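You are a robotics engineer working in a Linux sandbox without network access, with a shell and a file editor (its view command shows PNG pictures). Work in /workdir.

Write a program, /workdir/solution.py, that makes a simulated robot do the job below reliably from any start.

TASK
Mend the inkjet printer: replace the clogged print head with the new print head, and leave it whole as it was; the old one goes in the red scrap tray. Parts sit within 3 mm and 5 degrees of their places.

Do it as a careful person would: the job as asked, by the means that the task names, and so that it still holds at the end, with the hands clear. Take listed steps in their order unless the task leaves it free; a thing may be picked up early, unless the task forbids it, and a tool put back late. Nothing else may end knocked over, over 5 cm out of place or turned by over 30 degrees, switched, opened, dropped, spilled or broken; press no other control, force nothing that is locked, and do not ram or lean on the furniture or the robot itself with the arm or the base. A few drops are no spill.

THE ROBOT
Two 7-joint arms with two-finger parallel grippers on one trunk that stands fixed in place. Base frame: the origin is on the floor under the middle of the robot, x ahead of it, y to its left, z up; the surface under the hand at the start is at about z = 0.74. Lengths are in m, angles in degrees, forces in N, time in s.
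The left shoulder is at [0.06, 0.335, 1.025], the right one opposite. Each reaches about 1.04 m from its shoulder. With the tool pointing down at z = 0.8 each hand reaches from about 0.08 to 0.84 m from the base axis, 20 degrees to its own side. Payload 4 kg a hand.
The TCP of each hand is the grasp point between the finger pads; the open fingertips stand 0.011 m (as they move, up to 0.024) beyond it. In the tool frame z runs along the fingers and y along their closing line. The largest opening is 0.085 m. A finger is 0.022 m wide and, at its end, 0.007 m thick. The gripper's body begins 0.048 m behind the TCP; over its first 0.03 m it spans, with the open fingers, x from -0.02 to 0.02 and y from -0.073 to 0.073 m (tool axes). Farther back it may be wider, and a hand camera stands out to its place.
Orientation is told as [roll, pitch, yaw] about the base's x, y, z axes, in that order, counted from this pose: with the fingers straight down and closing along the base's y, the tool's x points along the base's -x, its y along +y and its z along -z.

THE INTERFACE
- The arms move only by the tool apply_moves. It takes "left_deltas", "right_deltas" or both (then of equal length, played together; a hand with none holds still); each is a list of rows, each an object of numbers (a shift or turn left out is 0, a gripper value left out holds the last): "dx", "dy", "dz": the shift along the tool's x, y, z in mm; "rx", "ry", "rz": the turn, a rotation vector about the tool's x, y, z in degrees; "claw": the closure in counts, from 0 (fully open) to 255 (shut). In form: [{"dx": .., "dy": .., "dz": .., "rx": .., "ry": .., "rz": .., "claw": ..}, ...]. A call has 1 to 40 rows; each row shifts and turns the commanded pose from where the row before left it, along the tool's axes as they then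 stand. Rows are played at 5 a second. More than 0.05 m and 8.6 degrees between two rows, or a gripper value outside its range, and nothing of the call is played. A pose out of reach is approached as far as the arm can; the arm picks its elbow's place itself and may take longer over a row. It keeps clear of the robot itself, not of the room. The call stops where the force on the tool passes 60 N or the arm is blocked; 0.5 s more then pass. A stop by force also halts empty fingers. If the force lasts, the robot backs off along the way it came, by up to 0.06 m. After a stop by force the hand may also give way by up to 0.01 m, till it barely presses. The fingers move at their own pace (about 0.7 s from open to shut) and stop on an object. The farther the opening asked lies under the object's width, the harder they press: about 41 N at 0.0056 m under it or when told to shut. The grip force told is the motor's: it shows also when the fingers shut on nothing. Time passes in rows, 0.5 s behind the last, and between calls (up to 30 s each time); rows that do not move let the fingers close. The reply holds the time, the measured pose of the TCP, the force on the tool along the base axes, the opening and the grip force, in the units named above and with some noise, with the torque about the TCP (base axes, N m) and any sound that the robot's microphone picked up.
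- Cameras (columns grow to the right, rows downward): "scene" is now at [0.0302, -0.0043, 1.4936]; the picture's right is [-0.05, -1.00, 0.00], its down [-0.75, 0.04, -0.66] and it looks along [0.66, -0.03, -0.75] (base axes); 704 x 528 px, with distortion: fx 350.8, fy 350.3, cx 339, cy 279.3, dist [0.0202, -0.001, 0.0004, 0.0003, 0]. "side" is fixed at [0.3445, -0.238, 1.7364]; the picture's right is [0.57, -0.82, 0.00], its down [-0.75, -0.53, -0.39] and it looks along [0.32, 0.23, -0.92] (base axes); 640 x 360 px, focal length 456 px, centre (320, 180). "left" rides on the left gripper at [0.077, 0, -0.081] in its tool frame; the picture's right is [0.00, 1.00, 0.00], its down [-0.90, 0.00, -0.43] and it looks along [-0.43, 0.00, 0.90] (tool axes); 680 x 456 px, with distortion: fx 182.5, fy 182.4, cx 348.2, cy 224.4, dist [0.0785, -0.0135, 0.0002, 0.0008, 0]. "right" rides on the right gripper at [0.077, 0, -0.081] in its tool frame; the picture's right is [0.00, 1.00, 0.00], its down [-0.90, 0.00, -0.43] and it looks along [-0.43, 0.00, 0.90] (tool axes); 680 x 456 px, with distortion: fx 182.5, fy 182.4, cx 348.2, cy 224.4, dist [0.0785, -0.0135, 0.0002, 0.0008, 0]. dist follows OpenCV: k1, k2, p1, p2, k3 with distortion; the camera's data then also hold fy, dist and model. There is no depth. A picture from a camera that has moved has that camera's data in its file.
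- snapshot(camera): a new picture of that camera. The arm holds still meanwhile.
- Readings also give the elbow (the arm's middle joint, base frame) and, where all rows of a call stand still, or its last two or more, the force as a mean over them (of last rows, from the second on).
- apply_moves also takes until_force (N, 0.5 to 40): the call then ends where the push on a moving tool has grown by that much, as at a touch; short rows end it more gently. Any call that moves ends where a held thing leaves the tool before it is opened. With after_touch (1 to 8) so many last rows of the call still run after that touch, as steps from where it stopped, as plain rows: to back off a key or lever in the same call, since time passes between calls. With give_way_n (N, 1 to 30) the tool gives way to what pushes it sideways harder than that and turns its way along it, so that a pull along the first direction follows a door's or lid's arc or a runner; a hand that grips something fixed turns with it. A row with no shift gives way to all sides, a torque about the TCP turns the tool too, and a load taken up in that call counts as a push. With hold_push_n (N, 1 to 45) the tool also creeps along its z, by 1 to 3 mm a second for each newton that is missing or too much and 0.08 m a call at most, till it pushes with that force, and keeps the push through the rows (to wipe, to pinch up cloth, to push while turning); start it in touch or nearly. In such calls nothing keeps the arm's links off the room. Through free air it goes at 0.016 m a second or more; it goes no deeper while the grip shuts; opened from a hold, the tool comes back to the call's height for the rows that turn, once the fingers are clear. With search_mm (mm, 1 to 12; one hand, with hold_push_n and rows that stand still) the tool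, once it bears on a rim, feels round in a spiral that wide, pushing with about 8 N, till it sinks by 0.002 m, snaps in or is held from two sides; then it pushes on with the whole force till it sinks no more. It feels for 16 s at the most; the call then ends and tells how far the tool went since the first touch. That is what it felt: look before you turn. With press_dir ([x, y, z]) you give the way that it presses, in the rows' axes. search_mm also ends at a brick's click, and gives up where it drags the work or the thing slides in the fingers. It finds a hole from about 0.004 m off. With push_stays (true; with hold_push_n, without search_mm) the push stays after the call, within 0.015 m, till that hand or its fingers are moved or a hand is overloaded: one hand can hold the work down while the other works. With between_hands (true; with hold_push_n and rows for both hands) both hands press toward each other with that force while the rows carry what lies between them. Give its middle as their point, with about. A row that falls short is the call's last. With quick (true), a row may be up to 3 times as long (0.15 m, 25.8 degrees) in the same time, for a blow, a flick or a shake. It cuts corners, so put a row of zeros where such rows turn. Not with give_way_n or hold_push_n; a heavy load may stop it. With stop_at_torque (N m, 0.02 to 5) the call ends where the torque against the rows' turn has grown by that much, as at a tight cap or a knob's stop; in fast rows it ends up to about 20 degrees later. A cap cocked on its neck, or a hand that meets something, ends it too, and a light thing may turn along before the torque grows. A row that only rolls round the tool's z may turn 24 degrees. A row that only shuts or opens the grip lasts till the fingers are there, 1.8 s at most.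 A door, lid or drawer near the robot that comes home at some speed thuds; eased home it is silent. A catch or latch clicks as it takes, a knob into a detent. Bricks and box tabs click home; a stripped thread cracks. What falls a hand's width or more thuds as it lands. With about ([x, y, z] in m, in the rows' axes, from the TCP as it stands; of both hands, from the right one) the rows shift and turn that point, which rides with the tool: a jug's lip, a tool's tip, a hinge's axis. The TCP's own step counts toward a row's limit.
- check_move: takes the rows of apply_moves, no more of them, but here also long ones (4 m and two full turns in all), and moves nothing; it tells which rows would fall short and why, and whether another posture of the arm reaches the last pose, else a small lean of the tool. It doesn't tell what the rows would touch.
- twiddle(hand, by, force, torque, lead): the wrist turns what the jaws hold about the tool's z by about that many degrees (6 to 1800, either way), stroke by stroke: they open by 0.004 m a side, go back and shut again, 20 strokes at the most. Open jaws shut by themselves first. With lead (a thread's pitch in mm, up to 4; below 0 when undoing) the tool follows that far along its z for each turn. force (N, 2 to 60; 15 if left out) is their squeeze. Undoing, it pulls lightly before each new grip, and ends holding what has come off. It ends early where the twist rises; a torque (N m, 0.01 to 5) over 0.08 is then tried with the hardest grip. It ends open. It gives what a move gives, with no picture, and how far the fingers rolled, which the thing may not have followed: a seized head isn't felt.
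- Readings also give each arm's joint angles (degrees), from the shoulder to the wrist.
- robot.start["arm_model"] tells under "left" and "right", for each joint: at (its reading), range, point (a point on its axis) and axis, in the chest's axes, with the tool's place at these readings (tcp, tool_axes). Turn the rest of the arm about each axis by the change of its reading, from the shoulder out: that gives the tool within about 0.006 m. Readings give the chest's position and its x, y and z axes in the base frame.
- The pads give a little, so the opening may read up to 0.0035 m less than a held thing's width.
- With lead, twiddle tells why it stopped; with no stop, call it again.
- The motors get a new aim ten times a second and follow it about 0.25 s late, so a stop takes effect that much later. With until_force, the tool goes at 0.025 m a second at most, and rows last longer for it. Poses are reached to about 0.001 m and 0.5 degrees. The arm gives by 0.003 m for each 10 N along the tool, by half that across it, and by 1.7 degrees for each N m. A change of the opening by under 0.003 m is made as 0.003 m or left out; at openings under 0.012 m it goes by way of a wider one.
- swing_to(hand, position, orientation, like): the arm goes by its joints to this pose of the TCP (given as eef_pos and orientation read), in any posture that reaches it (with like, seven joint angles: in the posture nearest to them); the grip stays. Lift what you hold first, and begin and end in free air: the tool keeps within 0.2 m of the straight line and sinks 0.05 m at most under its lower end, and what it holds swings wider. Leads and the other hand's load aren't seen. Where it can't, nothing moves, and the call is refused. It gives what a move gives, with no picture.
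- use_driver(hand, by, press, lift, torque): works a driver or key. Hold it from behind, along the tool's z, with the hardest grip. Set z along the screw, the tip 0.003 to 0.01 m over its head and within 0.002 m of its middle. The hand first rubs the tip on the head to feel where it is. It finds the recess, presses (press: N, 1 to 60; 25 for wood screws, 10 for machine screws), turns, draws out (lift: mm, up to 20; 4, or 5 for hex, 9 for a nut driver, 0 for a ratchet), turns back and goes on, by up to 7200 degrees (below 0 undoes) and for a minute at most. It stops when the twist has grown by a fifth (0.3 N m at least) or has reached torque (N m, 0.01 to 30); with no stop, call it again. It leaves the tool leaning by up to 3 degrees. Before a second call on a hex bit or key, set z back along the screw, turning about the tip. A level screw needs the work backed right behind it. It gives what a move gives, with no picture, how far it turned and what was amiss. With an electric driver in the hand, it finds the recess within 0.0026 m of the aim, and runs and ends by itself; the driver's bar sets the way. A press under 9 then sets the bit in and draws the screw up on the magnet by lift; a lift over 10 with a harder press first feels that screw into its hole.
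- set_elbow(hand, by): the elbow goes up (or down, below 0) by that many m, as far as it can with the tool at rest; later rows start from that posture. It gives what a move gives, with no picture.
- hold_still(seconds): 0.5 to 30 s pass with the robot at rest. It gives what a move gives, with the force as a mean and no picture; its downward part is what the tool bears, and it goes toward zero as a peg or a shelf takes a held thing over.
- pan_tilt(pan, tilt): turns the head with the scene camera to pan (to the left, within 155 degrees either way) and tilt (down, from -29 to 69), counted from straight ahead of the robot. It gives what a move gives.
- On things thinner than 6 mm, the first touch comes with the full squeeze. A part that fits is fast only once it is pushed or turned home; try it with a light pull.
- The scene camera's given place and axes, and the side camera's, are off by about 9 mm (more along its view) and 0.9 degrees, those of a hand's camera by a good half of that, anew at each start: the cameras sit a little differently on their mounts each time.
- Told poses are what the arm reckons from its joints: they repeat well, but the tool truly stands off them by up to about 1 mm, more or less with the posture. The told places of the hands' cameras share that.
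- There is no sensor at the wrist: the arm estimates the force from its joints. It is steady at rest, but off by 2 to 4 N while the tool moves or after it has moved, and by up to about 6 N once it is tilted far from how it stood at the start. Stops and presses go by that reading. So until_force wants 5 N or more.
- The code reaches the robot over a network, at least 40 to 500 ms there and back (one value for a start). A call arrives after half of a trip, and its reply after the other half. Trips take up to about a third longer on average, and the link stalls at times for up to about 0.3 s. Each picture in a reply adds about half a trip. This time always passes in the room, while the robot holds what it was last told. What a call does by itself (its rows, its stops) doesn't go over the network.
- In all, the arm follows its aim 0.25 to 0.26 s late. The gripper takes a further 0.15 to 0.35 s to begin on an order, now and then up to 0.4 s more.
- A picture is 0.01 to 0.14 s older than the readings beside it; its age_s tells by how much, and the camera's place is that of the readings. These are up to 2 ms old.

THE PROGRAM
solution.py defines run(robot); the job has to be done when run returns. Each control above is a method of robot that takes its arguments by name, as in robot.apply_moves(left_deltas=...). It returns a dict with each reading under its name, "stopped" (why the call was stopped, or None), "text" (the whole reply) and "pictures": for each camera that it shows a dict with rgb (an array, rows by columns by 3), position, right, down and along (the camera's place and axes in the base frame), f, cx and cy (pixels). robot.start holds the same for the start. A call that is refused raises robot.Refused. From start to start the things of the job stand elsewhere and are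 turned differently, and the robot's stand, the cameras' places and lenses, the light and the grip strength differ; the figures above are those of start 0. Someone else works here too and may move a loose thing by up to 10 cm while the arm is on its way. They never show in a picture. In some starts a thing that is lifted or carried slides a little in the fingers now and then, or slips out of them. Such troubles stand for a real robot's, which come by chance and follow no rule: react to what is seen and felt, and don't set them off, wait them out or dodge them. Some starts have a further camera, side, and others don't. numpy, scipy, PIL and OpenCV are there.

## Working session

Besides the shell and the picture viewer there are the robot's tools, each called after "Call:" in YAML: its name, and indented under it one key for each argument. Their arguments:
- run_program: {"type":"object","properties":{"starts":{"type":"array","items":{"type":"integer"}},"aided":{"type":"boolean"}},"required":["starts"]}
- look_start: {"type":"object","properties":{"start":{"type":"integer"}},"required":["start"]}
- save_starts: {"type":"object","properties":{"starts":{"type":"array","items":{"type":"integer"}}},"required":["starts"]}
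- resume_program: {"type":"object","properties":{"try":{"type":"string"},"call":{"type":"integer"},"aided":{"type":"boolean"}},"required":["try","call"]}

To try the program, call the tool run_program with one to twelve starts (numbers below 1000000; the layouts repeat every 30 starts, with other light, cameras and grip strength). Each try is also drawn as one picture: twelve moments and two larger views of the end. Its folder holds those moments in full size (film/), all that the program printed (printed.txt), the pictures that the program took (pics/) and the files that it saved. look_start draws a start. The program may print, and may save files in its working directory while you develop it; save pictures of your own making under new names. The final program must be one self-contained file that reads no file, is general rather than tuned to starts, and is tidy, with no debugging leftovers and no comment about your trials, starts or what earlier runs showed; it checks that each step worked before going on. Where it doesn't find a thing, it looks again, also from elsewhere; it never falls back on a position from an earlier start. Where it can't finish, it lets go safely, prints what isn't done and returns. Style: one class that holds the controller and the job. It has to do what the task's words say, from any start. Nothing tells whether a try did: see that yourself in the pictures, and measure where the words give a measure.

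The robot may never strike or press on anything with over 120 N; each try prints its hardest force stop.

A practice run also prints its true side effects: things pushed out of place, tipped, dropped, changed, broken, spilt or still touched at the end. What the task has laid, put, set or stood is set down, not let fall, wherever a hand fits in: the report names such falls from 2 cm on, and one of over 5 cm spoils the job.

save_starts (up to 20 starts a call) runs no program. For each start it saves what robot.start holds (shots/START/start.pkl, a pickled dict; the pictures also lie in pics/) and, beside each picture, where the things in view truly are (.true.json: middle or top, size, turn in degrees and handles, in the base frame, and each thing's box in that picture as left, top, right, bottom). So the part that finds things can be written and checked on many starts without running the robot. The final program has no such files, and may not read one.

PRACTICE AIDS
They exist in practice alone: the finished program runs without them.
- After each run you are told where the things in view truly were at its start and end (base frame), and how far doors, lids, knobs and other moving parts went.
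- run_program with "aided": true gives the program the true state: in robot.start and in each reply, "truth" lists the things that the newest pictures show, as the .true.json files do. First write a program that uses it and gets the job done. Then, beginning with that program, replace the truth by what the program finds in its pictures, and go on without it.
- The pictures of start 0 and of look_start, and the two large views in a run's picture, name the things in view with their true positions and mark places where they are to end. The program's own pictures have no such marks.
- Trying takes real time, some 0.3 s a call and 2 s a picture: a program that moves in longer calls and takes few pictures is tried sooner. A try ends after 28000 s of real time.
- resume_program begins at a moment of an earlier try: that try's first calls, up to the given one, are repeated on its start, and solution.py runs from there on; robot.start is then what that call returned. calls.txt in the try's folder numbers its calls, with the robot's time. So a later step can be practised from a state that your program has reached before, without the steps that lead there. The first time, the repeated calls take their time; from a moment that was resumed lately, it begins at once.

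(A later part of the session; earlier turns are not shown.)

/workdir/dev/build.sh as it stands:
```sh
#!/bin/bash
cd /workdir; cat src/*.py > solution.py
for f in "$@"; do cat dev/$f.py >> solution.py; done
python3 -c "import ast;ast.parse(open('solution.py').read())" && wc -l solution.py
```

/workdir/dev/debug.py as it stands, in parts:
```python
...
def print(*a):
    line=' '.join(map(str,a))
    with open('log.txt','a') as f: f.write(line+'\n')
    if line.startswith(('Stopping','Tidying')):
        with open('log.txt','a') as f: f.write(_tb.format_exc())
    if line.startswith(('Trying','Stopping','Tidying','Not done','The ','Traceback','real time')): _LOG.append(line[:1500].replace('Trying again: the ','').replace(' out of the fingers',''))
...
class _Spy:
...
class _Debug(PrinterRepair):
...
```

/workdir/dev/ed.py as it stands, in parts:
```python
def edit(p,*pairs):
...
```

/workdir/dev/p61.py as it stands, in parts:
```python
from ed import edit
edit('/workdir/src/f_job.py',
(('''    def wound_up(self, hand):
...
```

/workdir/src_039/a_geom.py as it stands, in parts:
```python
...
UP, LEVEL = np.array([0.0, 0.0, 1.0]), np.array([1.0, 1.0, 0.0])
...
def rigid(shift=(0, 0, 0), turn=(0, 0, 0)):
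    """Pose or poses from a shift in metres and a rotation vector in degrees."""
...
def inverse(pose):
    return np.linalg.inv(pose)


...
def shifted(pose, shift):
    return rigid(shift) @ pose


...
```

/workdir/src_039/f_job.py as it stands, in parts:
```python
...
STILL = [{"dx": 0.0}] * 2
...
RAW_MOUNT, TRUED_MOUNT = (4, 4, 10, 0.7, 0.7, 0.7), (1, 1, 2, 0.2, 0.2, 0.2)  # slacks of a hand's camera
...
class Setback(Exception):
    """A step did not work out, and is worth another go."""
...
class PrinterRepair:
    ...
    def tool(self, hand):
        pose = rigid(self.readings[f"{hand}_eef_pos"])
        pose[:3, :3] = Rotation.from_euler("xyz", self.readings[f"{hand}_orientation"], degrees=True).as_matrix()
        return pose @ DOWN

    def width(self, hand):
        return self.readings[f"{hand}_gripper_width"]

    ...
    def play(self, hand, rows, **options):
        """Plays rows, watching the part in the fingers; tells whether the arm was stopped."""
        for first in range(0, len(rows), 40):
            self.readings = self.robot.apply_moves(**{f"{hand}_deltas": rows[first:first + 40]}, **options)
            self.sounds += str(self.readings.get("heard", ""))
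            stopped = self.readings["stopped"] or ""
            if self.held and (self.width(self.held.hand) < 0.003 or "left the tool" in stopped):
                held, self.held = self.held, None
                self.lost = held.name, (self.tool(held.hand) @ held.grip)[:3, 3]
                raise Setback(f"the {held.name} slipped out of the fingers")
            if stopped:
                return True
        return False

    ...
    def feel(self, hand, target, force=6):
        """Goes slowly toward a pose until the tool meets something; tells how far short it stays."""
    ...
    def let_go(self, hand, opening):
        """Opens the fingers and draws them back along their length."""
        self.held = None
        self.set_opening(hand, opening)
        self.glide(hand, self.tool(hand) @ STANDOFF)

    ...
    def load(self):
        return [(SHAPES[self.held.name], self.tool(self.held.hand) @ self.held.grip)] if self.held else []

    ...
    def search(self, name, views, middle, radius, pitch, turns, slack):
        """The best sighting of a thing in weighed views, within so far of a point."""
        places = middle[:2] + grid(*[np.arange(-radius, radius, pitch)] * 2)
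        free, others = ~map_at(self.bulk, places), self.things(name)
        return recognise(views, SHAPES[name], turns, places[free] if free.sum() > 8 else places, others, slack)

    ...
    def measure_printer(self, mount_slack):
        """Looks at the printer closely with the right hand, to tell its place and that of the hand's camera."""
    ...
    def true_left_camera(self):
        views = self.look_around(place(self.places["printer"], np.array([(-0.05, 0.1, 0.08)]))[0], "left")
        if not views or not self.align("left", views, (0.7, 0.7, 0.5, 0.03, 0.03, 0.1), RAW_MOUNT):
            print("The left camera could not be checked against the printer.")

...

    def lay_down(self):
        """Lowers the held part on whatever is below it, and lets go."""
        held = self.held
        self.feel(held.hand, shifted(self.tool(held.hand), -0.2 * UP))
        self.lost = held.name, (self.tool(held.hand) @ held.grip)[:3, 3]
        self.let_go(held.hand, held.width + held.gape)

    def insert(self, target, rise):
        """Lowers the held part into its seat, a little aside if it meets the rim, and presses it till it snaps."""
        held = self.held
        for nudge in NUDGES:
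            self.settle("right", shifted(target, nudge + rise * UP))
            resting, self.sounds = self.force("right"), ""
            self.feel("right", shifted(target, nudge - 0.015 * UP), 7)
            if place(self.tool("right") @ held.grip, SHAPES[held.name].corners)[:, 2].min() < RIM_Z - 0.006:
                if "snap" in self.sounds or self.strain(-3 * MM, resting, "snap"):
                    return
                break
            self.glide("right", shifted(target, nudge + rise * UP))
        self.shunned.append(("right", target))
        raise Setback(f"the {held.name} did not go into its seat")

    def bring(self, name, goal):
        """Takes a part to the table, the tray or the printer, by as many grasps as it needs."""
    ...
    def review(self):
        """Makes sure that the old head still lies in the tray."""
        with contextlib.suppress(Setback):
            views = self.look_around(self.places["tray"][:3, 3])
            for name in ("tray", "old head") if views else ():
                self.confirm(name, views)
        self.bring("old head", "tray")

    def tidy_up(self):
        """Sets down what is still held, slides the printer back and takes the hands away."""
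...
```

View /workdir/runs/041_start78/film.png

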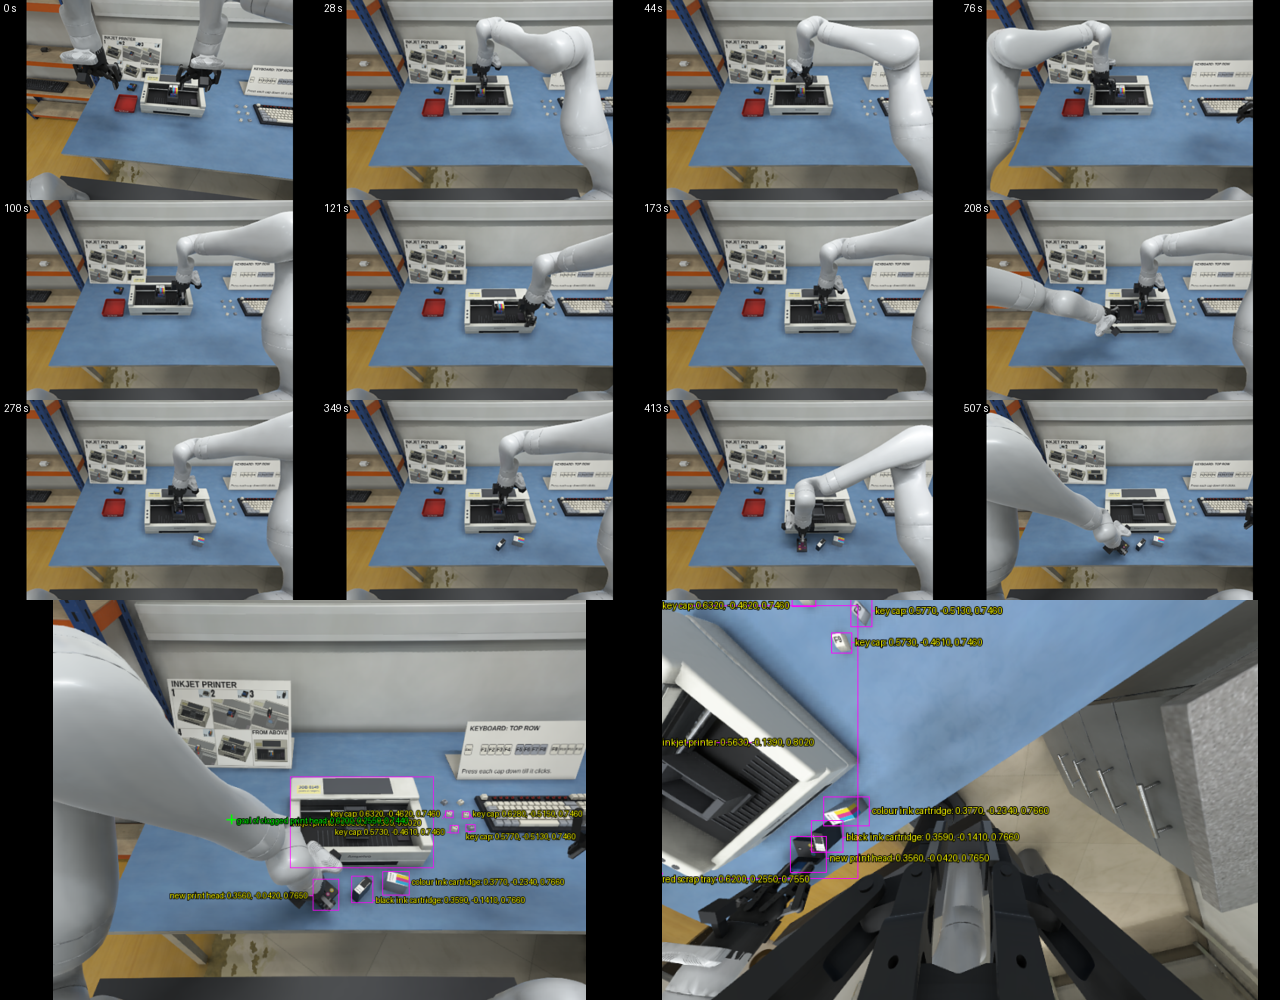

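```bash
cd /workdir; grep -h -A1 "held thing left" runs/0[23]*/log.txt | grep "held thing" | sed 's/.*#\([0-9]*\) apply \([lr]\).* t [0-9.]* \(\[[^]]*\]\).* w \([0-9.]*\) .*/\2 \3 \4/' | awk '{print $1,$4,$5}' | sort -k3 -n | tr '\n' ';'; echo; tail -n 4 runs/042_start78/calls.txt; sed -n 196,202p runs/042_start78/calls.txt; ls runs/040_start78/pics | grep left.png | tr '\n' ' '
```

```text
l 0.8056] 0.0;l 0.8059] 0.0;l 0.8078] 0.0;l 0.8128] 0.0;l 0.8321] 0.0;l 0.8477] 0.0;r 0.7941] 0.0;r 0.8309] 0.0;r 0.8426] 0.0;r 0.8743] 0.0;r 0.8789] 0.0;r 0.8848] 0.0;r 0.9019] 0.0;r 0.93] 0.0;l 0.8612] 0.0013;r 0.8372] 0.0024;r 0.8396] 0.0041;r 0.8546] 0.0053;l 0.8076] 0.0054;r 0.8759] 0.0066;l 0.8166] 0.0096;l 0.8202] 0.0112;l 0.8407] 0.0112;r 0.878] 0.014;r 0.8776] 0.0168;r 0.8726] 0.0185;r 0.8655] 0.024;l 0.8053] 0.0308;r 0.9185] 0.0369;r 0.9576] 0.0388;r 0.8822] 0.0416;
203 512.1 s hold_still
204 512.3 s snapshot
205 514.4 s apply_moves
206 514.7 s snapshot
196 491.8 s apply_moves
197 492.1 s snapshot
198 495.6 s check_move
199 504.4 s apply_moves
200 507.2 s apply_moves
201 507.4 s snapshot
202 509.3 s hold_still
000_left.png 030_left.png 034_left.png 038_left.png 209_left.png 214_left.png 219_left.png 225_left.png 229_left.png 235_left.png 327_left.png 330_left.png 333_left.png 364_left.png 368_left.png 371_left.png 400_left.png 404_left.png 407_left.png 426_left.png 429_left.png 432_left.png 452_left.png 455_left.png 458_left.png 488_left.png 491_left.png 494_left.png 
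```

```bash
cd /workdir; python3 - <<'EOF'
import glob,re,cv2,json,numpy as np
for f in sorted(glob.glob('runs/0[23]*/log.txt')):
    L=[l for l in open(f) if re.search(r'#\d+ apply',l)]
    for k,l in enumerate(L):
        if 'held thing' in l:
            h=re.search(r'apply ([lr])',l)[1]; w=float(re.search(r' w ([\d.]+)',l)[1])
            nxt=next((m for m in L[k+1:] if 'apply '+h in m),None)
            if w>0.003 and nxt: print(f[5:18],h,w,'-> rows',re.search(r'apply . (\d+)',nxt)[1],'w',re.search(r' w ([\d.]+)',nxt)[1])
d='runs/040_start78/pics/'; ims=[]
for t in sorted(x[len(d):-4] for x in glob.glob(d+'2[4-9]*_right.png')+glob.glob(d+'3[012]*_right.png')):
    p=json.load(open(d+t+'.json')); P=np.array([0.32,0.52,1.0])-np.array(p['position']); c=np.array([P@np.array(p[k]) for k in('right','down','along')])
    if c[2]>0:
        u=p['cx']+p['f']*c[0]/c[2]; v=p['cy']+p['f']*c[1]/c[2]
        if 0<u<680 and 0<v<456: print(t,u,v)
im=cv2.imread(d+'266_scene.png'); cv2.imwrite('pics/v78b.png',np.hstack([im,cv2.imread(d+'071_scene.png')]))
EOF
```

```text
021_start42/l r 0.0066 -> rows 1 w 0.0851
024_start14/l r 0.0416 -> rows 1 w 0.0851
024_start29/l r 0.024 -> rows 1 w 0.0848
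024_start29/l r 0.0053 -> rows 1 w 0.0853
024_start3/lo r 0.014 -> rows 1 w 0.0847
028_start61/l l 0.0308 -> rows 31 w 0.0
031_start7/lo r 0.0388 -> rows 1 w 0.0847
031_start7/lo r 0.0369 -> rows 1 w 0.0851
039_start28/l l 0.0054 -> rows 25 w 0.0
039_start28/l r 0.0041 -> rows 1 w 0.0853
039_start43/l l 0.0112 -> rows 13 w 0.0
039_start43/l l 0.0096 -> rows 10 w 0.0
039_start43/l r 0.0168 -> rows 1 w 0.0852
039_start91/l l 0.0112 -> rows 13 w 0.0
039_start91/l r 0.0185 -> rows 1 w 0.0851
```

View /workdir/pics/v78b.png

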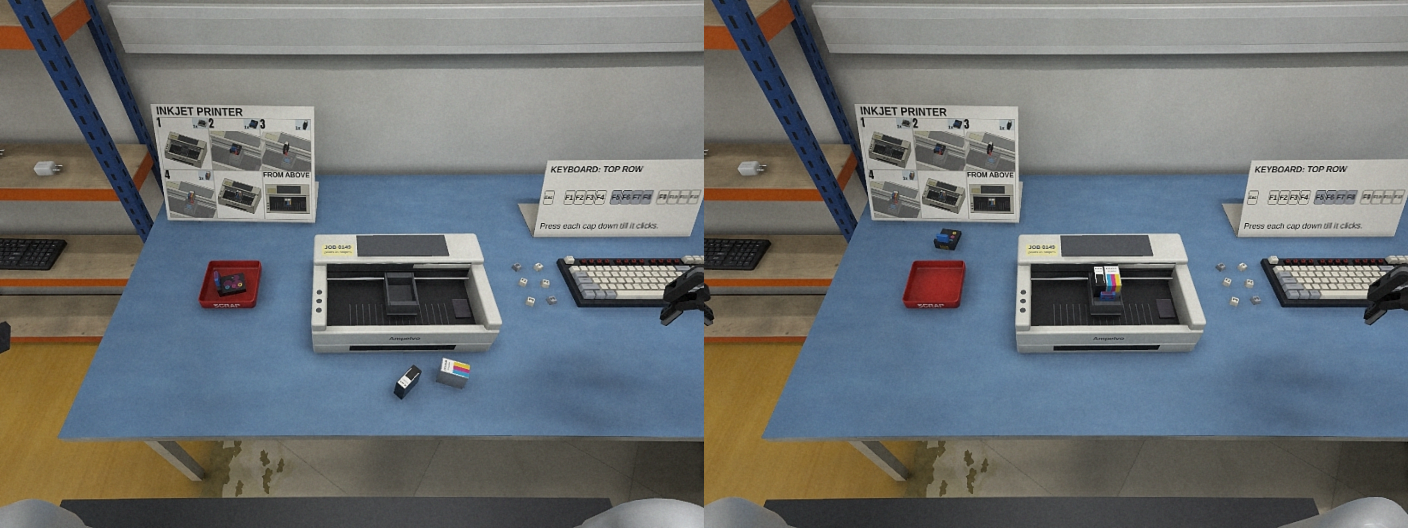

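```bash
cd /workdir; cat > dev/p62.py <<'EOF'
from ed import edit
edit('/workdir/src/f_job.py',
(('''            stopped = self.readings["stopped"] or ""
''','''            if stopped:
                return True'''),'''            stopped, held = self.readings["stopped"] or "", self.held
            if held and (self.width(held.hand) < held.width - 0.0045 or "left the tool" in stopped):
                self.lay_down()
                raise Setback(f"the {held.name} slipped out of the fingers")
'''),
(('''    def lay_down(self):
''','''    def insert('''),'''    def lay_down(self):
        """Gives up the held part; if the fingers still have it, or catch it again, it is lowered on what is below."""
        held, self.held = self.held, None
        self.lost = held.name, (self.tool(held.hand) @ held.grip)[:3, 3]
        self.play(held.hand, STILL * 3)
        if self.width(held.hand) > 0.003:
            self.feel(held.hand, shifted(self.tool(held.hand), -0.2 * UP))
            self.let_go(held.hand, held.width + held.gape)

'''),
)
EOF
cd dev && python3 p62.py && cd .. && awk 'length>120' src/*.py; sed -n '/def play/,/def steer/p' src/f_job.py
python3 - <<'EOF'
# how far the opening lies under the part's width while a part is held, in all logged runs
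import glob,re,collections
dev=collections.Counter()
for f in sorted(glob.glob('/workdir/runs/0[23]*/log.txt')):
    W=None; on=False
    for l in open(f):
        m=re.match(r'PICK .* (left|right) seating \w+ w (\d+)',l)
        if m: W=int(m[2]); h=m[1][0]; on=False
        elif l.startswith('  grip known'): on=True
        elif l.startswith(('Trying','SLIDE','HUNT')): on=False
        elif on and W and re.search(r'#\d+ apply '+h,l):
            w=float(re.search(r' w ([\d.]+)',l)[1])*1e3
            if w>W+8: on=False
            elif 'held thing' not in l: dev[W,round(w-W)]+=1
print(sorted(dev.items()))
EOF
```

```text
    def play(self, hand, rows, **options):
        """Plays rows, watching the part in the fingers; tells whether the arm was stopped."""
        for first in range(0, len(rows), 40):
            self.readings = self.robot.apply_moves(**{f"{hand}_deltas": rows[first:first + 40]}, **options)
            self.sounds += str(self.readings.get("heard", ""))
            stopped, held = self.readings["stopped"] or "", self.held
            if held and (self.width(held.hand) < held.width - 0.0045 or "left the tool" in stopped):
                self.lay_down()
                raise Setback(f"the {held.name} slipped out of the fingers")
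            if stopped:
                return True
        return False

    def set_opening(self, hand, width):
        self.play(hand, [{"claw": round(255 * max(1 - width / WIDEST, 0))}])

    def steer(self, hand, start, end):
[((8, 0), 737), ((8, 1), 11), ((9, 0), 6), ((9, 1), 9), ((20, 1), 70), ((29, 1), 38), ((30, 1), 50), ((52, 0), 52), ((52, 1), 85), ((52, 2), 4), ((53, -1), 4), ((53, 0), 1378), ((53, 1), 20)]
```

```bash
cd /workdir; cat > dev/cont.py <<'EOF'


def run(robot):
    job=_Debug(_Spy(robot))
    job.places={"printer":rigid((0.539,-0.139,0.74)),"tray":rigid((0.62,0.255,0.74)),"old head":rigid((0.62,0.256,0.769),(0,0,-75)),
                "black cartridge":rigid((0.359,-0.141,0.766),(0,0,135)),"colour cartridge":rigid((0.377,-0.234,0.766),(0,0,72))}
    job.home=rigid((0.666,-0.04,0.74))
    grip=inverse(job.tool("left"))@rigid((0.358,-0.044,0.778),(0,0,-45))
    _bi.print('start width',job.width("left"),robot.start['stopped'])
    if job.width("left")>0.05:
        job.play("left",[{"claw":70}]); job.play("left",[{"claw":255}])
        _bi.print('after the staged slip',job.width("left"))
    job.held=SimpleNamespace(name="new head",hand="left",grip=grip,seen=grip,width=0.0524,gape=0.02)
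    try: job.play("left",STILL)
    except Setback as e: print("Trying again:",e)
    job.places["new head"]=rigid((0.358,-0.044,0.765),(0,0,-45))
    job.measure_printer(RAW_MOUNT); job.true_left_camera(); del job.places["new head"]
    try:
        for step in [("new head","printer"),("black cartridge","printer"),("colour cartridge","printer")]: job.bring(*step)
        job.review(); print("The job is done")
    except Exception as e: print("Stopping:",e)
    job.tidy_up(); _bi.print(' | '.join(_LOG)[-1400:])
EOF
dev/build.sh debug cont
```

```text
1698 solution.py
```

Call:
resume_program:
  try: "040_start78"
  call: 200

```text
start 78: the program ran to its end; ended at 853 s after 153 calls; force stops 0; side effects: none; picture: runs/043_start78/film.png
truly, at the start (base frame, m): new print head middle [0.782, 0.251, 0.765], turned -100.0 degrees; black ink cartridge middle [0.671, -0.024, 0.85], turned -90.0 degrees; colour ink cartridge middle [0.671, -0.051, 0.85], turned -90.0 degrees; clogged print head middle [0.666, -0.04, 0.835], turned -90.0 degrees; scrap tray top [0.62, 0.255, 0.744], turned -90.0 degrees; inkjet printer middle [0.69, -0.04, 0.802], turned -90.0 degrees; red scrap tray middle [0.62, 0.255, 0.755], turned -90.0 degrees
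truly, at the end (base frame, m): new print head middle [0.669, -0.046, 0.835], turned -93.0 degrees; black ink cartridge middle [0.675, -0.03, 0.85], turned -93.0 degrees; colour ink cartridge middle [0.674, -0.058, 0.85], turned -93.0 degrees; clogged print head middle [0.62, 0.256, 0.769], turned -165.0 degrees; scrap tray top [0.62, 0.255, 0.744], turned -90.0 degrees; key cap middle [0.577, -0.513, 0.746], turned -79.0 degrees; key cap middle [0.573, -0.461, 0.746], turned -116.0 degrees; key cap middle [0.628, -0.515, 0.746], turned -107.0 degrees; key cap middle [0.632, -0.462, 0.746], turned -125.0 degrees
start width 0.0533 None
after the staged slip 0.0301
new head slipped | The job is done
```

```bash
cd /workdir && ls && cp -r src src_044 && dev/build.sh && wc solution.py && md5sum solution.py && awk 'length>120' solution.py | wc -l && grep -nE '_Debug|pickle|TESTDROP|open\(' solution.py | head; diff <(cat src_039/*.py) <(cat src/*.py)
```

```text
dev
pics
runs
shots
solution.py
src
src_014
src_015
src_018
src_020
src_023
src_025
src_030
src_034
src_039
start0
1582 solution.py
 1582  9878 82739 solution.py
abd39a668373dbddd7d1de580dc8eac1  solution.py
0
894,897c894,896
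<             stopped = self.readings["stopped"] or ""
<             if self.held and (self.width(self.held.hand) < 0.003 or "left the tool" in stopped):
<                 held, self.held = self.held, None
<                 self.lost = held.name, (self.tool(held.hand) @ held.grip)[:3, 3]
---
>             stopped, held = self.readings["stopped"] or "", self.held
>             if held and (self.width(held.hand) < held.width - 0.0045 or "left the tool" in stopped):
>                 self.lay_down()
1439,1441c1438,1439
<         """Lowers the held part on whatever is below it, and lets go."""
<         held = self.held
<         self.feel(held.hand, shifted(self.tool(held.hand), -0.2 * UP))
---
>         """Gives up the held part; if the fingers still have it, or catch it again, it is lowered on what is below."""
>         held, self.held = self.held, None
1443c1441,1444
<         self.let_go(held.hand, held.width + held.gape)
---
>         self.play(held.hand, STILL * 3)
>         if self.width(held.hand) > 0.003:
>             self.feel(held.hand, shifted(self.tool(held.hand), -0.2 * UP))
>             self.let_go(held.hand, held.width + held.gape)
```

Call:
run_program:
  starts: [84,85,86,87,88,89,90,92,93,94]

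```text
start 84: the program ran to its end; ended at 655 s after 292 calls; force stops 0; side effects: none; picture: runs/044_start84/film.png
truly, at the start (base frame, m): new print head middle [0.715, 0.173, 0.765], turned -96.0 degrees; black ink cartridge middle [0.621, -0.124, 0.85], turned -90.0 degrees; colour ink cartridge middle [0.621, -0.151, 0.85], turned -90.0 degrees; clogged print head middle [0.616, -0.14, 0.835], turned -90.0 degrees; scrap tray top [0.57, 0.155, 0.744], turned -90.0 degrees; red scrap tray middle [0.57, 0.155, 0.755], turned -90.0 degrees; inkjet printer middle [0.64, -0.14, 0.802], turned -90.0 degrees
truly, at the end (base frame, m): new print head middle [0.617, -0.142, 0.835], turned -92.0 degrees; black ink cartridge middle [0.623, -0.126, 0.85], turned -92.0 degrees; colour ink cartridge middle [0.622, -0.153, 0.85], turned -92.0 degrees; clogged print head middle [0.57, 0.156, 0.769], turned -30.0 degrees; scrap tray top [0.57, 0.155, 0.744], turned -90.0 degrees; key cap middle [0.523, -0.561, 0.746], turned -116.0 degrees; key cap middle [0.527, -0.613, 0.746], turned -79.0 degrees; key cap middle [0.582, -0.562, 0.746], turned -125.0 degrees; key cap middle [0.578, -0.615, 0.746], turned -107.0 degrees; key cap middle [0.633, -0.562, 0.746], turned -59.0 degrees; key cap middle [0.632, -0.616, 0.746], turned -59.0 degrees
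The new head and both cartridges are seated, and the old head lies in the tray.

start 85: the program ran to its end; ended at 788 s after 368 calls; force stops 0; side effects: none; picture: runs/044_start85/film.png
truly, at the start (base frame, m): new print head middle [0.769, 0.256, 0.765], turned -136.0 degrees; black ink cartridge middle [0.671, -0.024, 0.85], turned -90.0 degrees; colour ink cartridge middle [0.671, -0.051, 0.85], turned -90.0 degrees; clogged print head middle [0.666, -0.04, 0.835], turned -90.0 degrees; scrap tray top [0.62, 0.255, 0.744], turned -90.0 degrees; inkjet printer middle [0.69, -0.04, 0.802], turned -90.0 degrees; red scrap tray middle [0.62, 0.255, 0.755], turned -90.0 degrees
truly, at the end (base frame, m): new print head middle [0.66, -0.047, 0.835], turned -92.0 degrees; black ink cartridge middle [0.665, -0.031, 0.85], turned -92.0 degrees; colour ink cartridge middle [0.664, -0.058, 0.85], turned -92.0 degrees; clogged print head middle [0.641, 0.236, 0.769], turned -163.0 degrees; scrap tray top [0.62, 0.255, 0.744], turned -90.0 degrees; key cap middle [0.577, -0.513, 0.746], turned -79.0 degrees; key cap middle [0.573, -0.462, 0.746], turned -116.0 degrees; key cap middle [0.628, -0.515, 0.746], turned -107.0 degrees; key cap middle [0.632, -0.462, 0.746], turned -125.0 degrees
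The new head and both cartridges are seated, and the old head lies in the tray.

start 86: the program ran to its end; ended at 689 s after 288 calls; force stops 0; side effects: none; picture: runs/044_start86/film.png
truly, at the start (base frame, m): new print head middle [0.729, 0.117, 0.765], turned 66.0 degrees; black ink cartridge middle [0.621, -0.124, 0.85], turned -90.0 degrees; colour ink cartridge middle [0.621, -0.151, 0.85], turned -90.0 degrees; clogged print head middle [0.616, -0.14, 0.835], turned -90.0 degrees; scrap tray top [0.57, 0.155, 0.744], turned -90.0 degrees; inkjet printer middle [0.64, -0.14, 0.802], turned -90.0 degrees; red scrap tray middle [0.57, 0.155, 0.755], turned -90.0 degrees; key cap middle [0.523, -0.561, 0.746], turned -116.0 degrees
truly, at the end (base frame, m): new print head middle [0.616, -0.145, 0.835], turned -91.0 degrees; black ink cartridge middle [0.621, -0.129, 0.85], turned -91.0 degrees; colour ink cartridge middle [0.62, -0.156, 0.85], turned -91.0 degrees; clogged print head middle [0.57, 0.156, 0.769], turned -30.0 degrees; scrap tray top [0.57, 0.155, 0.744], turned -90.0 degrees; key cap middle [0.523, -0.561, 0.746], turned -116.0 degrees; key cap middle [0.527, -0.613, 0.746], turned -79.0 degrees; key cap middle [0.582, -0.562, 0.746], turned -125.0 degrees; key cap middle [0.578, -0.615, 0.746], turned -107.0 degrees; key cap middle [0.633, -0.562, 0.746], turned -59.0 degrees; key cap middle [0.632, -0.616, 0.746], turned -59.0 degrees
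The new head and both cartridges are seated, and the old head lies in the tray.

start 87: the program ran to its end; ended at 673 s after 314 calls; force stops 0; side effects: none; picture: runs/044_start87/film.png
truly, at the start (base frame, m): new print head middle [0.724, 0.22, 0.765], turned -116.0 degrees; black ink cartridge middle [0.621, -0.024, 0.85], turned -90.0 degrees; colour ink cartridge middle [0.621, -0.051, 0.85], turned -90.0 degrees; clogged print head middle [0.616, -0.04, 0.835], turned -90.0 degrees; scrap tray top [0.57, 0.255, 0.744], turned -90.0 degrees; red scrap tray middle [0.57, 0.255, 0.755], turned -90.0 degrees; inkjet printer middle [0.64, -0.04, 0.802], turned -90.0 degrees
truly, at the end (base frame, m): new print head middle [0.619, -0.048, 0.835], turned -92.0 degrees; black ink cartridge middle [0.625, -0.032, 0.85], turned -91.0 degrees; colour ink cartridge middle [0.624, -0.059, 0.85], turned -92.0 degrees; clogged print head middle [0.568, 0.257, 0.769], turned -165.0 degrees; scrap tray top [0.57, 0.255, 0.744], turned -90.0 degrees; key cap middle [0.527, -0.513, 0.746], turned -79.0 degrees; key cap middle [0.523, -0.461, 0.746], turned -116.0 degrees; key cap middle [0.578, -0.515, 0.746], turned -107.0 degrees; key cap middle [0.582, -0.462, 0.746], turned -125.0 degrees; key cap middle [0.632, -0.516, 0.746], turned -59.0 degrees; key cap middle [0.633, -0.462, 0.746], turned -59.0 degrees; mechanical keyboard middle [0.58, -0.75, 0.758], turned -90.0 degrees
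The new head and both cartridges are seated, and the old head lies in the tray.

start 88: the program ran to its end; ended at 658 s after 312 calls; force stops 0; side effects: none; picture: runs/044_start88/film.png
truly, at the start (base frame, m): new print head middle [0.778, 0.112, 0.765], turned 39.0 degrees; black ink cartridge middle [0.671, -0.124, 0.85], turned -90.0 degrees; colour ink cartridge middle [0.671, -0.151, 0.85], turned -90.0 degrees; clogged print head middle [0.666, -0.14, 0.835], turned -90.0 degrees; scrap tray top [0.62, 0.155, 0.744], turned -90.0 degrees; red scrap tray middle [0.62, 0.155, 0.755], turned -90.0 degrees; inkjet printer middle [0.69, -0.14, 0.802], turned -90.0 degrees
truly, at the end (base frame, m): new print head middle [0.665, -0.143, 0.835], turned -92.0 degrees; black ink cartridge middle [0.671, -0.127, 0.85], turned -92.0 degrees; colour ink cartridge middle [0.67, -0.154, 0.85], turned -92.0 degrees; clogged print head middle [0.617, 0.155, 0.769], turned 0.0 degrees; scrap tray top [0.62, 0.155, 0.744], turned -90.0 degrees; key cap middle [0.573, -0.561, 0.746], turned -116.0 degrees; key cap middle [0.577, -0.613, 0.746], turned -79.0 degrees; key cap middle [0.632, -0.562, 0.746], turned -125.0 degrees; key cap middle [0.628, -0.615, 0.746], turned -107.0 degrees
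The new head and both cartridges are seated, and the old head lies in the tray.

start 89: the program ran to its end; ended at 825 s after 365 calls; force stops 0; side effects: none; picture: runs/044_start89/film.png
truly, at the start (base frame, m): new print head middle [0.799, 0.167, 0.765], turned -175.0 degrees; black ink cartridge middle [0.671, -0.124, 0.85], turned -90.0 degrees; colour ink cartridge middle [0.671, -0.151, 0.85], turned -90.0 degrees; clogged print head middle [0.666, -0.14, 0.835], turned -90.0 degrees; scrap tray top [0.674, 0.153, 0.744], turned 177.0 degrees; inkjet printer middle [0.69, -0.14, 0.802], turned -90.0 degrees; red scrap tray middle [0.674, 0.153, 0.755], turned 177.0 degrees
truly, at the end (base frame, m): new print head middle [0.665, -0.146, 0.835], turned -93.0 degrees; black ink cartridge middle [0.671, -0.13, 0.85], turned -93.0 degrees; colour ink cartridge middle [0.669, -0.158, 0.85], turned -94.0 degrees; clogged print head middle [0.674, 0.152, 0.769], turned -48.0 degrees; scrap tray top [0.674, 0.153, 0.744], turned 177.0 degrees; key cap middle [0.573, -0.561, 0.746], turned -116.0 degrees; key cap middle [0.577, -0.613, 0.746], turned -79.0 degrees; key cap middle [0.632, -0.562, 0.746], turned -125.0 degrees; key cap middle [0.628, -0.615, 0.746], turned -107.0 degrees
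Trying again: the colour cartridge slipped out of the fingers.
Trying again: the fingers missed the old head.
The new head and both cartridges are seated, and the old head lies in the tray.

start 90: the program ran to its end; ended at 655 s after 293 calls; force stops 0; side effects: none; picture: runs/044_start90/film.png
truly, at the start (base frame, m): new print head middle [0.768, 0.072, 0.765], turned -1.0 degrees; black ink cartridge middle [0.671, -0.224, 0.85], turned -90.0 degrees; colour ink cartridge middle [0.671, -0.251, 0.85], turned -90.0 degrees; clogged print head middle [0.666, -0.24, 0.835], turned -90.0 degrees; scrap tray top [0.62, 0.055, 0.744], turned -90.0 degrees; inkjet printer middle [0.69, -0.24, 0.802], turned -90.0 degrees; red scrap tray middle [0.62, 0.055, 0.755], turned -90.0 degrees
truly, at the end (base frame, m): new print head middle [0.665, -0.239, 0.835], turned -91.0 degrees; black ink cartridge middle [0.67, -0.223, 0.85], turned -91.0 degrees; colour ink cartridge middle [0.67, -0.251, 0.85], turned -91.0 degrees; clogged print head middle [0.617, 0.055, 0.769], turned -15.0 degrees; scrap tray top [0.62, 0.055, 0.744], turned -90.0 degrees; key cap middle [0.573, -0.661, 0.746], turned -116.0 degrees; key cap middle [0.577, -0.713, 0.746], turned -79.0 degrees; key cap middle [0.632, -0.662, 0.746], turned -125.0 degrees
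The new head and both cartridges are seated, and the old head lies in the tray.

start 92: the program ran to its end; ended at 724 s after 314 calls; force stops 0; side effects: none; picture: runs/044_start92/film.png
truly, at the start (base frame, m): new print head middle [0.73, 0.071, 0.765], turned -154.0 degrees; black ink cartridge middle [0.621, -0.224, 0.85], turned -90.0 degrees; colour ink cartridge middle [0.621, -0.251, 0.85], turned -90.0 degrees; clogged print head middle [0.616, -0.24, 0.835], turned -90.0 degrees; scrap tray top [0.57, 0.055, 0.744], turned -90.0 degrees; inkjet printer middle [0.64, -0.24, 0.802], turned -90.0 degrees; red scrap tray middle [0.57, 0.055, 0.755], turned -90.0 degrees
truly, at the end (base frame, m): new print head middle [0.613, -0.242, 0.835], turned -90.0 degrees; black ink cartridge middle [0.619, -0.225, 0.85], turned -90.0 degrees; colour ink cartridge middle [0.619, -0.253, 0.85], turned -90.0 degrees; clogged print head middle [0.567, 0.055, 0.769], turned 15.0 degrees; scrap tray top [0.57, 0.055, 0.744], turned -90.0 degrees; key cap middle [0.523, -0.661, 0.746], turned -116.0 degrees; key cap middle [0.527, -0.713, 0.746], turned -79.0 degrees; key cap middle [0.582, -0.662, 0.746], turned -125.0 degrees; key cap middle [0.578, -0.715, 0.746], turned -107.0 degrees; key cap middle [0.633, -0.662, 0.746], turned -59.0 degrees
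Trying again: the new head is not where it was.
The new head and both cartridges are seated, and the old head lies in the tray.

start 93: the program ran to its end; ended at 925 s after 398 calls; force stops 0; side effects: none; picture: runs/044_start93/film.png
truly, at the start (base frame, m): new print head middle [0.756, 0.075, 0.765], turned -109.0 degrees; black ink cartridge middle [0.621, -0.174, 0.85], turned -90.0 degrees; colour ink cartridge middle [0.621, -0.201, 0.85], turned -90.0 degrees; clogged print head middle [0.616, -0.19, 0.835], turned -90.0 degrees; scrap tray top [0.57, 0.105, 0.744], turned -90.0 degrees; red scrap tray middle [0.57, 0.105, 0.755], turned -90.0 degrees; inkjet printer middle [0.64, -0.19, 0.802], turned -90.0 degrees
truly, at the end (base frame, m): new print head middle [0.617, -0.191, 0.835], turned -91.0 degrees; black ink cartridge middle [0.622, -0.175, 0.85], turned -92.0 degrees; colour ink cartridge middle [0.622, -0.202, 0.85], turned -90.0 degrees; clogged print head middle [0.57, 0.106, 0.769], turned 0.0 degrees; scrap tray top [0.57, 0.105, 0.744], turned -90.0 degrees; key cap middle [0.523, -0.611, 0.746], turned -116.0 degrees; key cap middle [0.527, -0.663, 0.746], turned -79.0 degrees; key cap middle [0.582, -0.612, 0.746], turned -125.0 degrees; key cap middle [0.578, -0.665, 0.746], turned -107.0 degrees; key cap middle [0.633, -0.612, 0.746], turned -59.0 degrees; key cap middle [0.632, -0.666, 0.746], turned -59.0 degrees
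Trying again: the fingers missed the new head.
Trying again: the black cartridge slipped out of the fingers.
Trying again: the black cartridge is not where it was.
The new head and both cartridges are seated, and the old head lies in the tray.

start 94: the program ran to its end; ended at 692 s after 317 calls; force stops 0; side effects: none; picture: runs/044_start94/film.png
truly, at the start (base frame, m): new print head middle [0.71, 0.175, 0.765], turned -101.0 degrees; black ink cartridge middle [0.621, -0.124, 0.85], turned -90.0 degrees; colour ink cartridge middle [0.621, -0.151, 0.85], turned -90.0 degrees; clogged print head middle [0.616, -0.14, 0.835], turned -90.0 degrees; scrap tray top [0.57, 0.155, 0.744], turned -90.0 degrees; red scrap tray middle [0.57, 0.155, 0.755], turned -90.0 degrees; inkjet printer middle [0.64, -0.14, 0.802], turned -90.0 degrees; leaflet middle [0.901, 0.17, 0.873], turned -85.0 degrees
truly, at the end (base frame, m): new print head middle [0.615, -0.141, 0.835], turned -91.0 degrees; black ink cartridge middle [0.621, -0.125, 0.85], turned -91.0 degrees; colour ink cartridge middle [0.62, -0.152, 0.85], turned -91.0 degrees; clogged print head middle [0.57, 0.158, 0.769], turned -30.0 degrees; scrap tray top [0.57, 0.155, 0.744], turned -90.0 degrees; key cap middle [0.523, -0.561, 0.746], turned -116.0 degrees; key cap middle [0.527, -0.613, 0.746], turned -79.0 degrees; key cap middle [0.582, -0.562, 0.746], turned -125.0 degrees; key cap middle [0.578, -0.615, 0.746], turned -107.0 degrees; key cap middle [0.633, -0.562, 0.746], turned -59.0 degrees; key cap middle [0.632, -0.616, 0.746], turned -59.0 degrees
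Trying again: the colour cartridge slipped out of the fingers.
The new head and both cartridges are seated, and the old head lies in the tray.
```

```bash
cd /workdir && md5sum solution.py && cp solution.py dev/solution_044.py && ls runs | grep ^044 && for d in runs/044_start*; do echo "== $d"; cat $d/printed.txt; ls $d/film | tail -3 | tr '\n' ' '; echo; done
```

```text
abd39a668373dbddd7d1de580dc8eac1  solution.py
044_start84
044_start85
044_start86
044_start87
044_start88
044_start89
044_start90
044_start92
044_start93
044_start94
== runs/044_start84
The new head and both cartridges are seated, and the old head lies in the tray.
09_413s.png 10_571s.png 11_655s.png 
== runs/044_start85
The new head and both cartridges are seated, and the old head lies in the tray.
09_593s.png 10_694s.png 11_788s.png 
== runs/044_start86
The new head and both cartridges are seated, and the old head lies in the tray.
09_498s.png 10_654s.png 11_689s.png 
== runs/044_start87
The new head and both cartridges are seated, and the old head lies in the tray.
09_443s.png 10_549s.png 11_673s.png 
== runs/044_start88
The new head and both cartridges are seated, and the old head lies in the tray.
09_431s.png 10_534s.png 11_658s.png 
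== runs/044_start89
Trying again: the colour cartridge slipped out of the fingers.
Trying again: the fingers missed the old head.
The new head and both cartridges are seated, and the old head lies in the tray.
09_611s.png 10_719s.png 11_825s.png 
== runs/044_start90
The new head and both cartridges are seated, and the old head lies in the tray.
09_438s.png 10_542s.png 11_655s.png 
== runs/044_start92
Trying again: the new head is not where it was.
The new head and both cartridges are seated, and the old head lies in the tray.
09_427s.png 10_624s.png 11_724s.png 
== runs/044_start93
Trying again: the fingers missed the new head.
Trying again: the black cartridge slipped out of the fingers.
Trying again: the black cartridge is not where it was.
The new head and both cartridges are seated, and the old head lies in the tray.
09_726s.png 10_812s.png 11_925s.png 
== runs/044_start94
Trying again: the colour cartridge slipped out of the fingers.
The new head and both cartridges are seated, and the old head lies in the tray.
09_417s.png 10_598s.png 11_692s.png 
```

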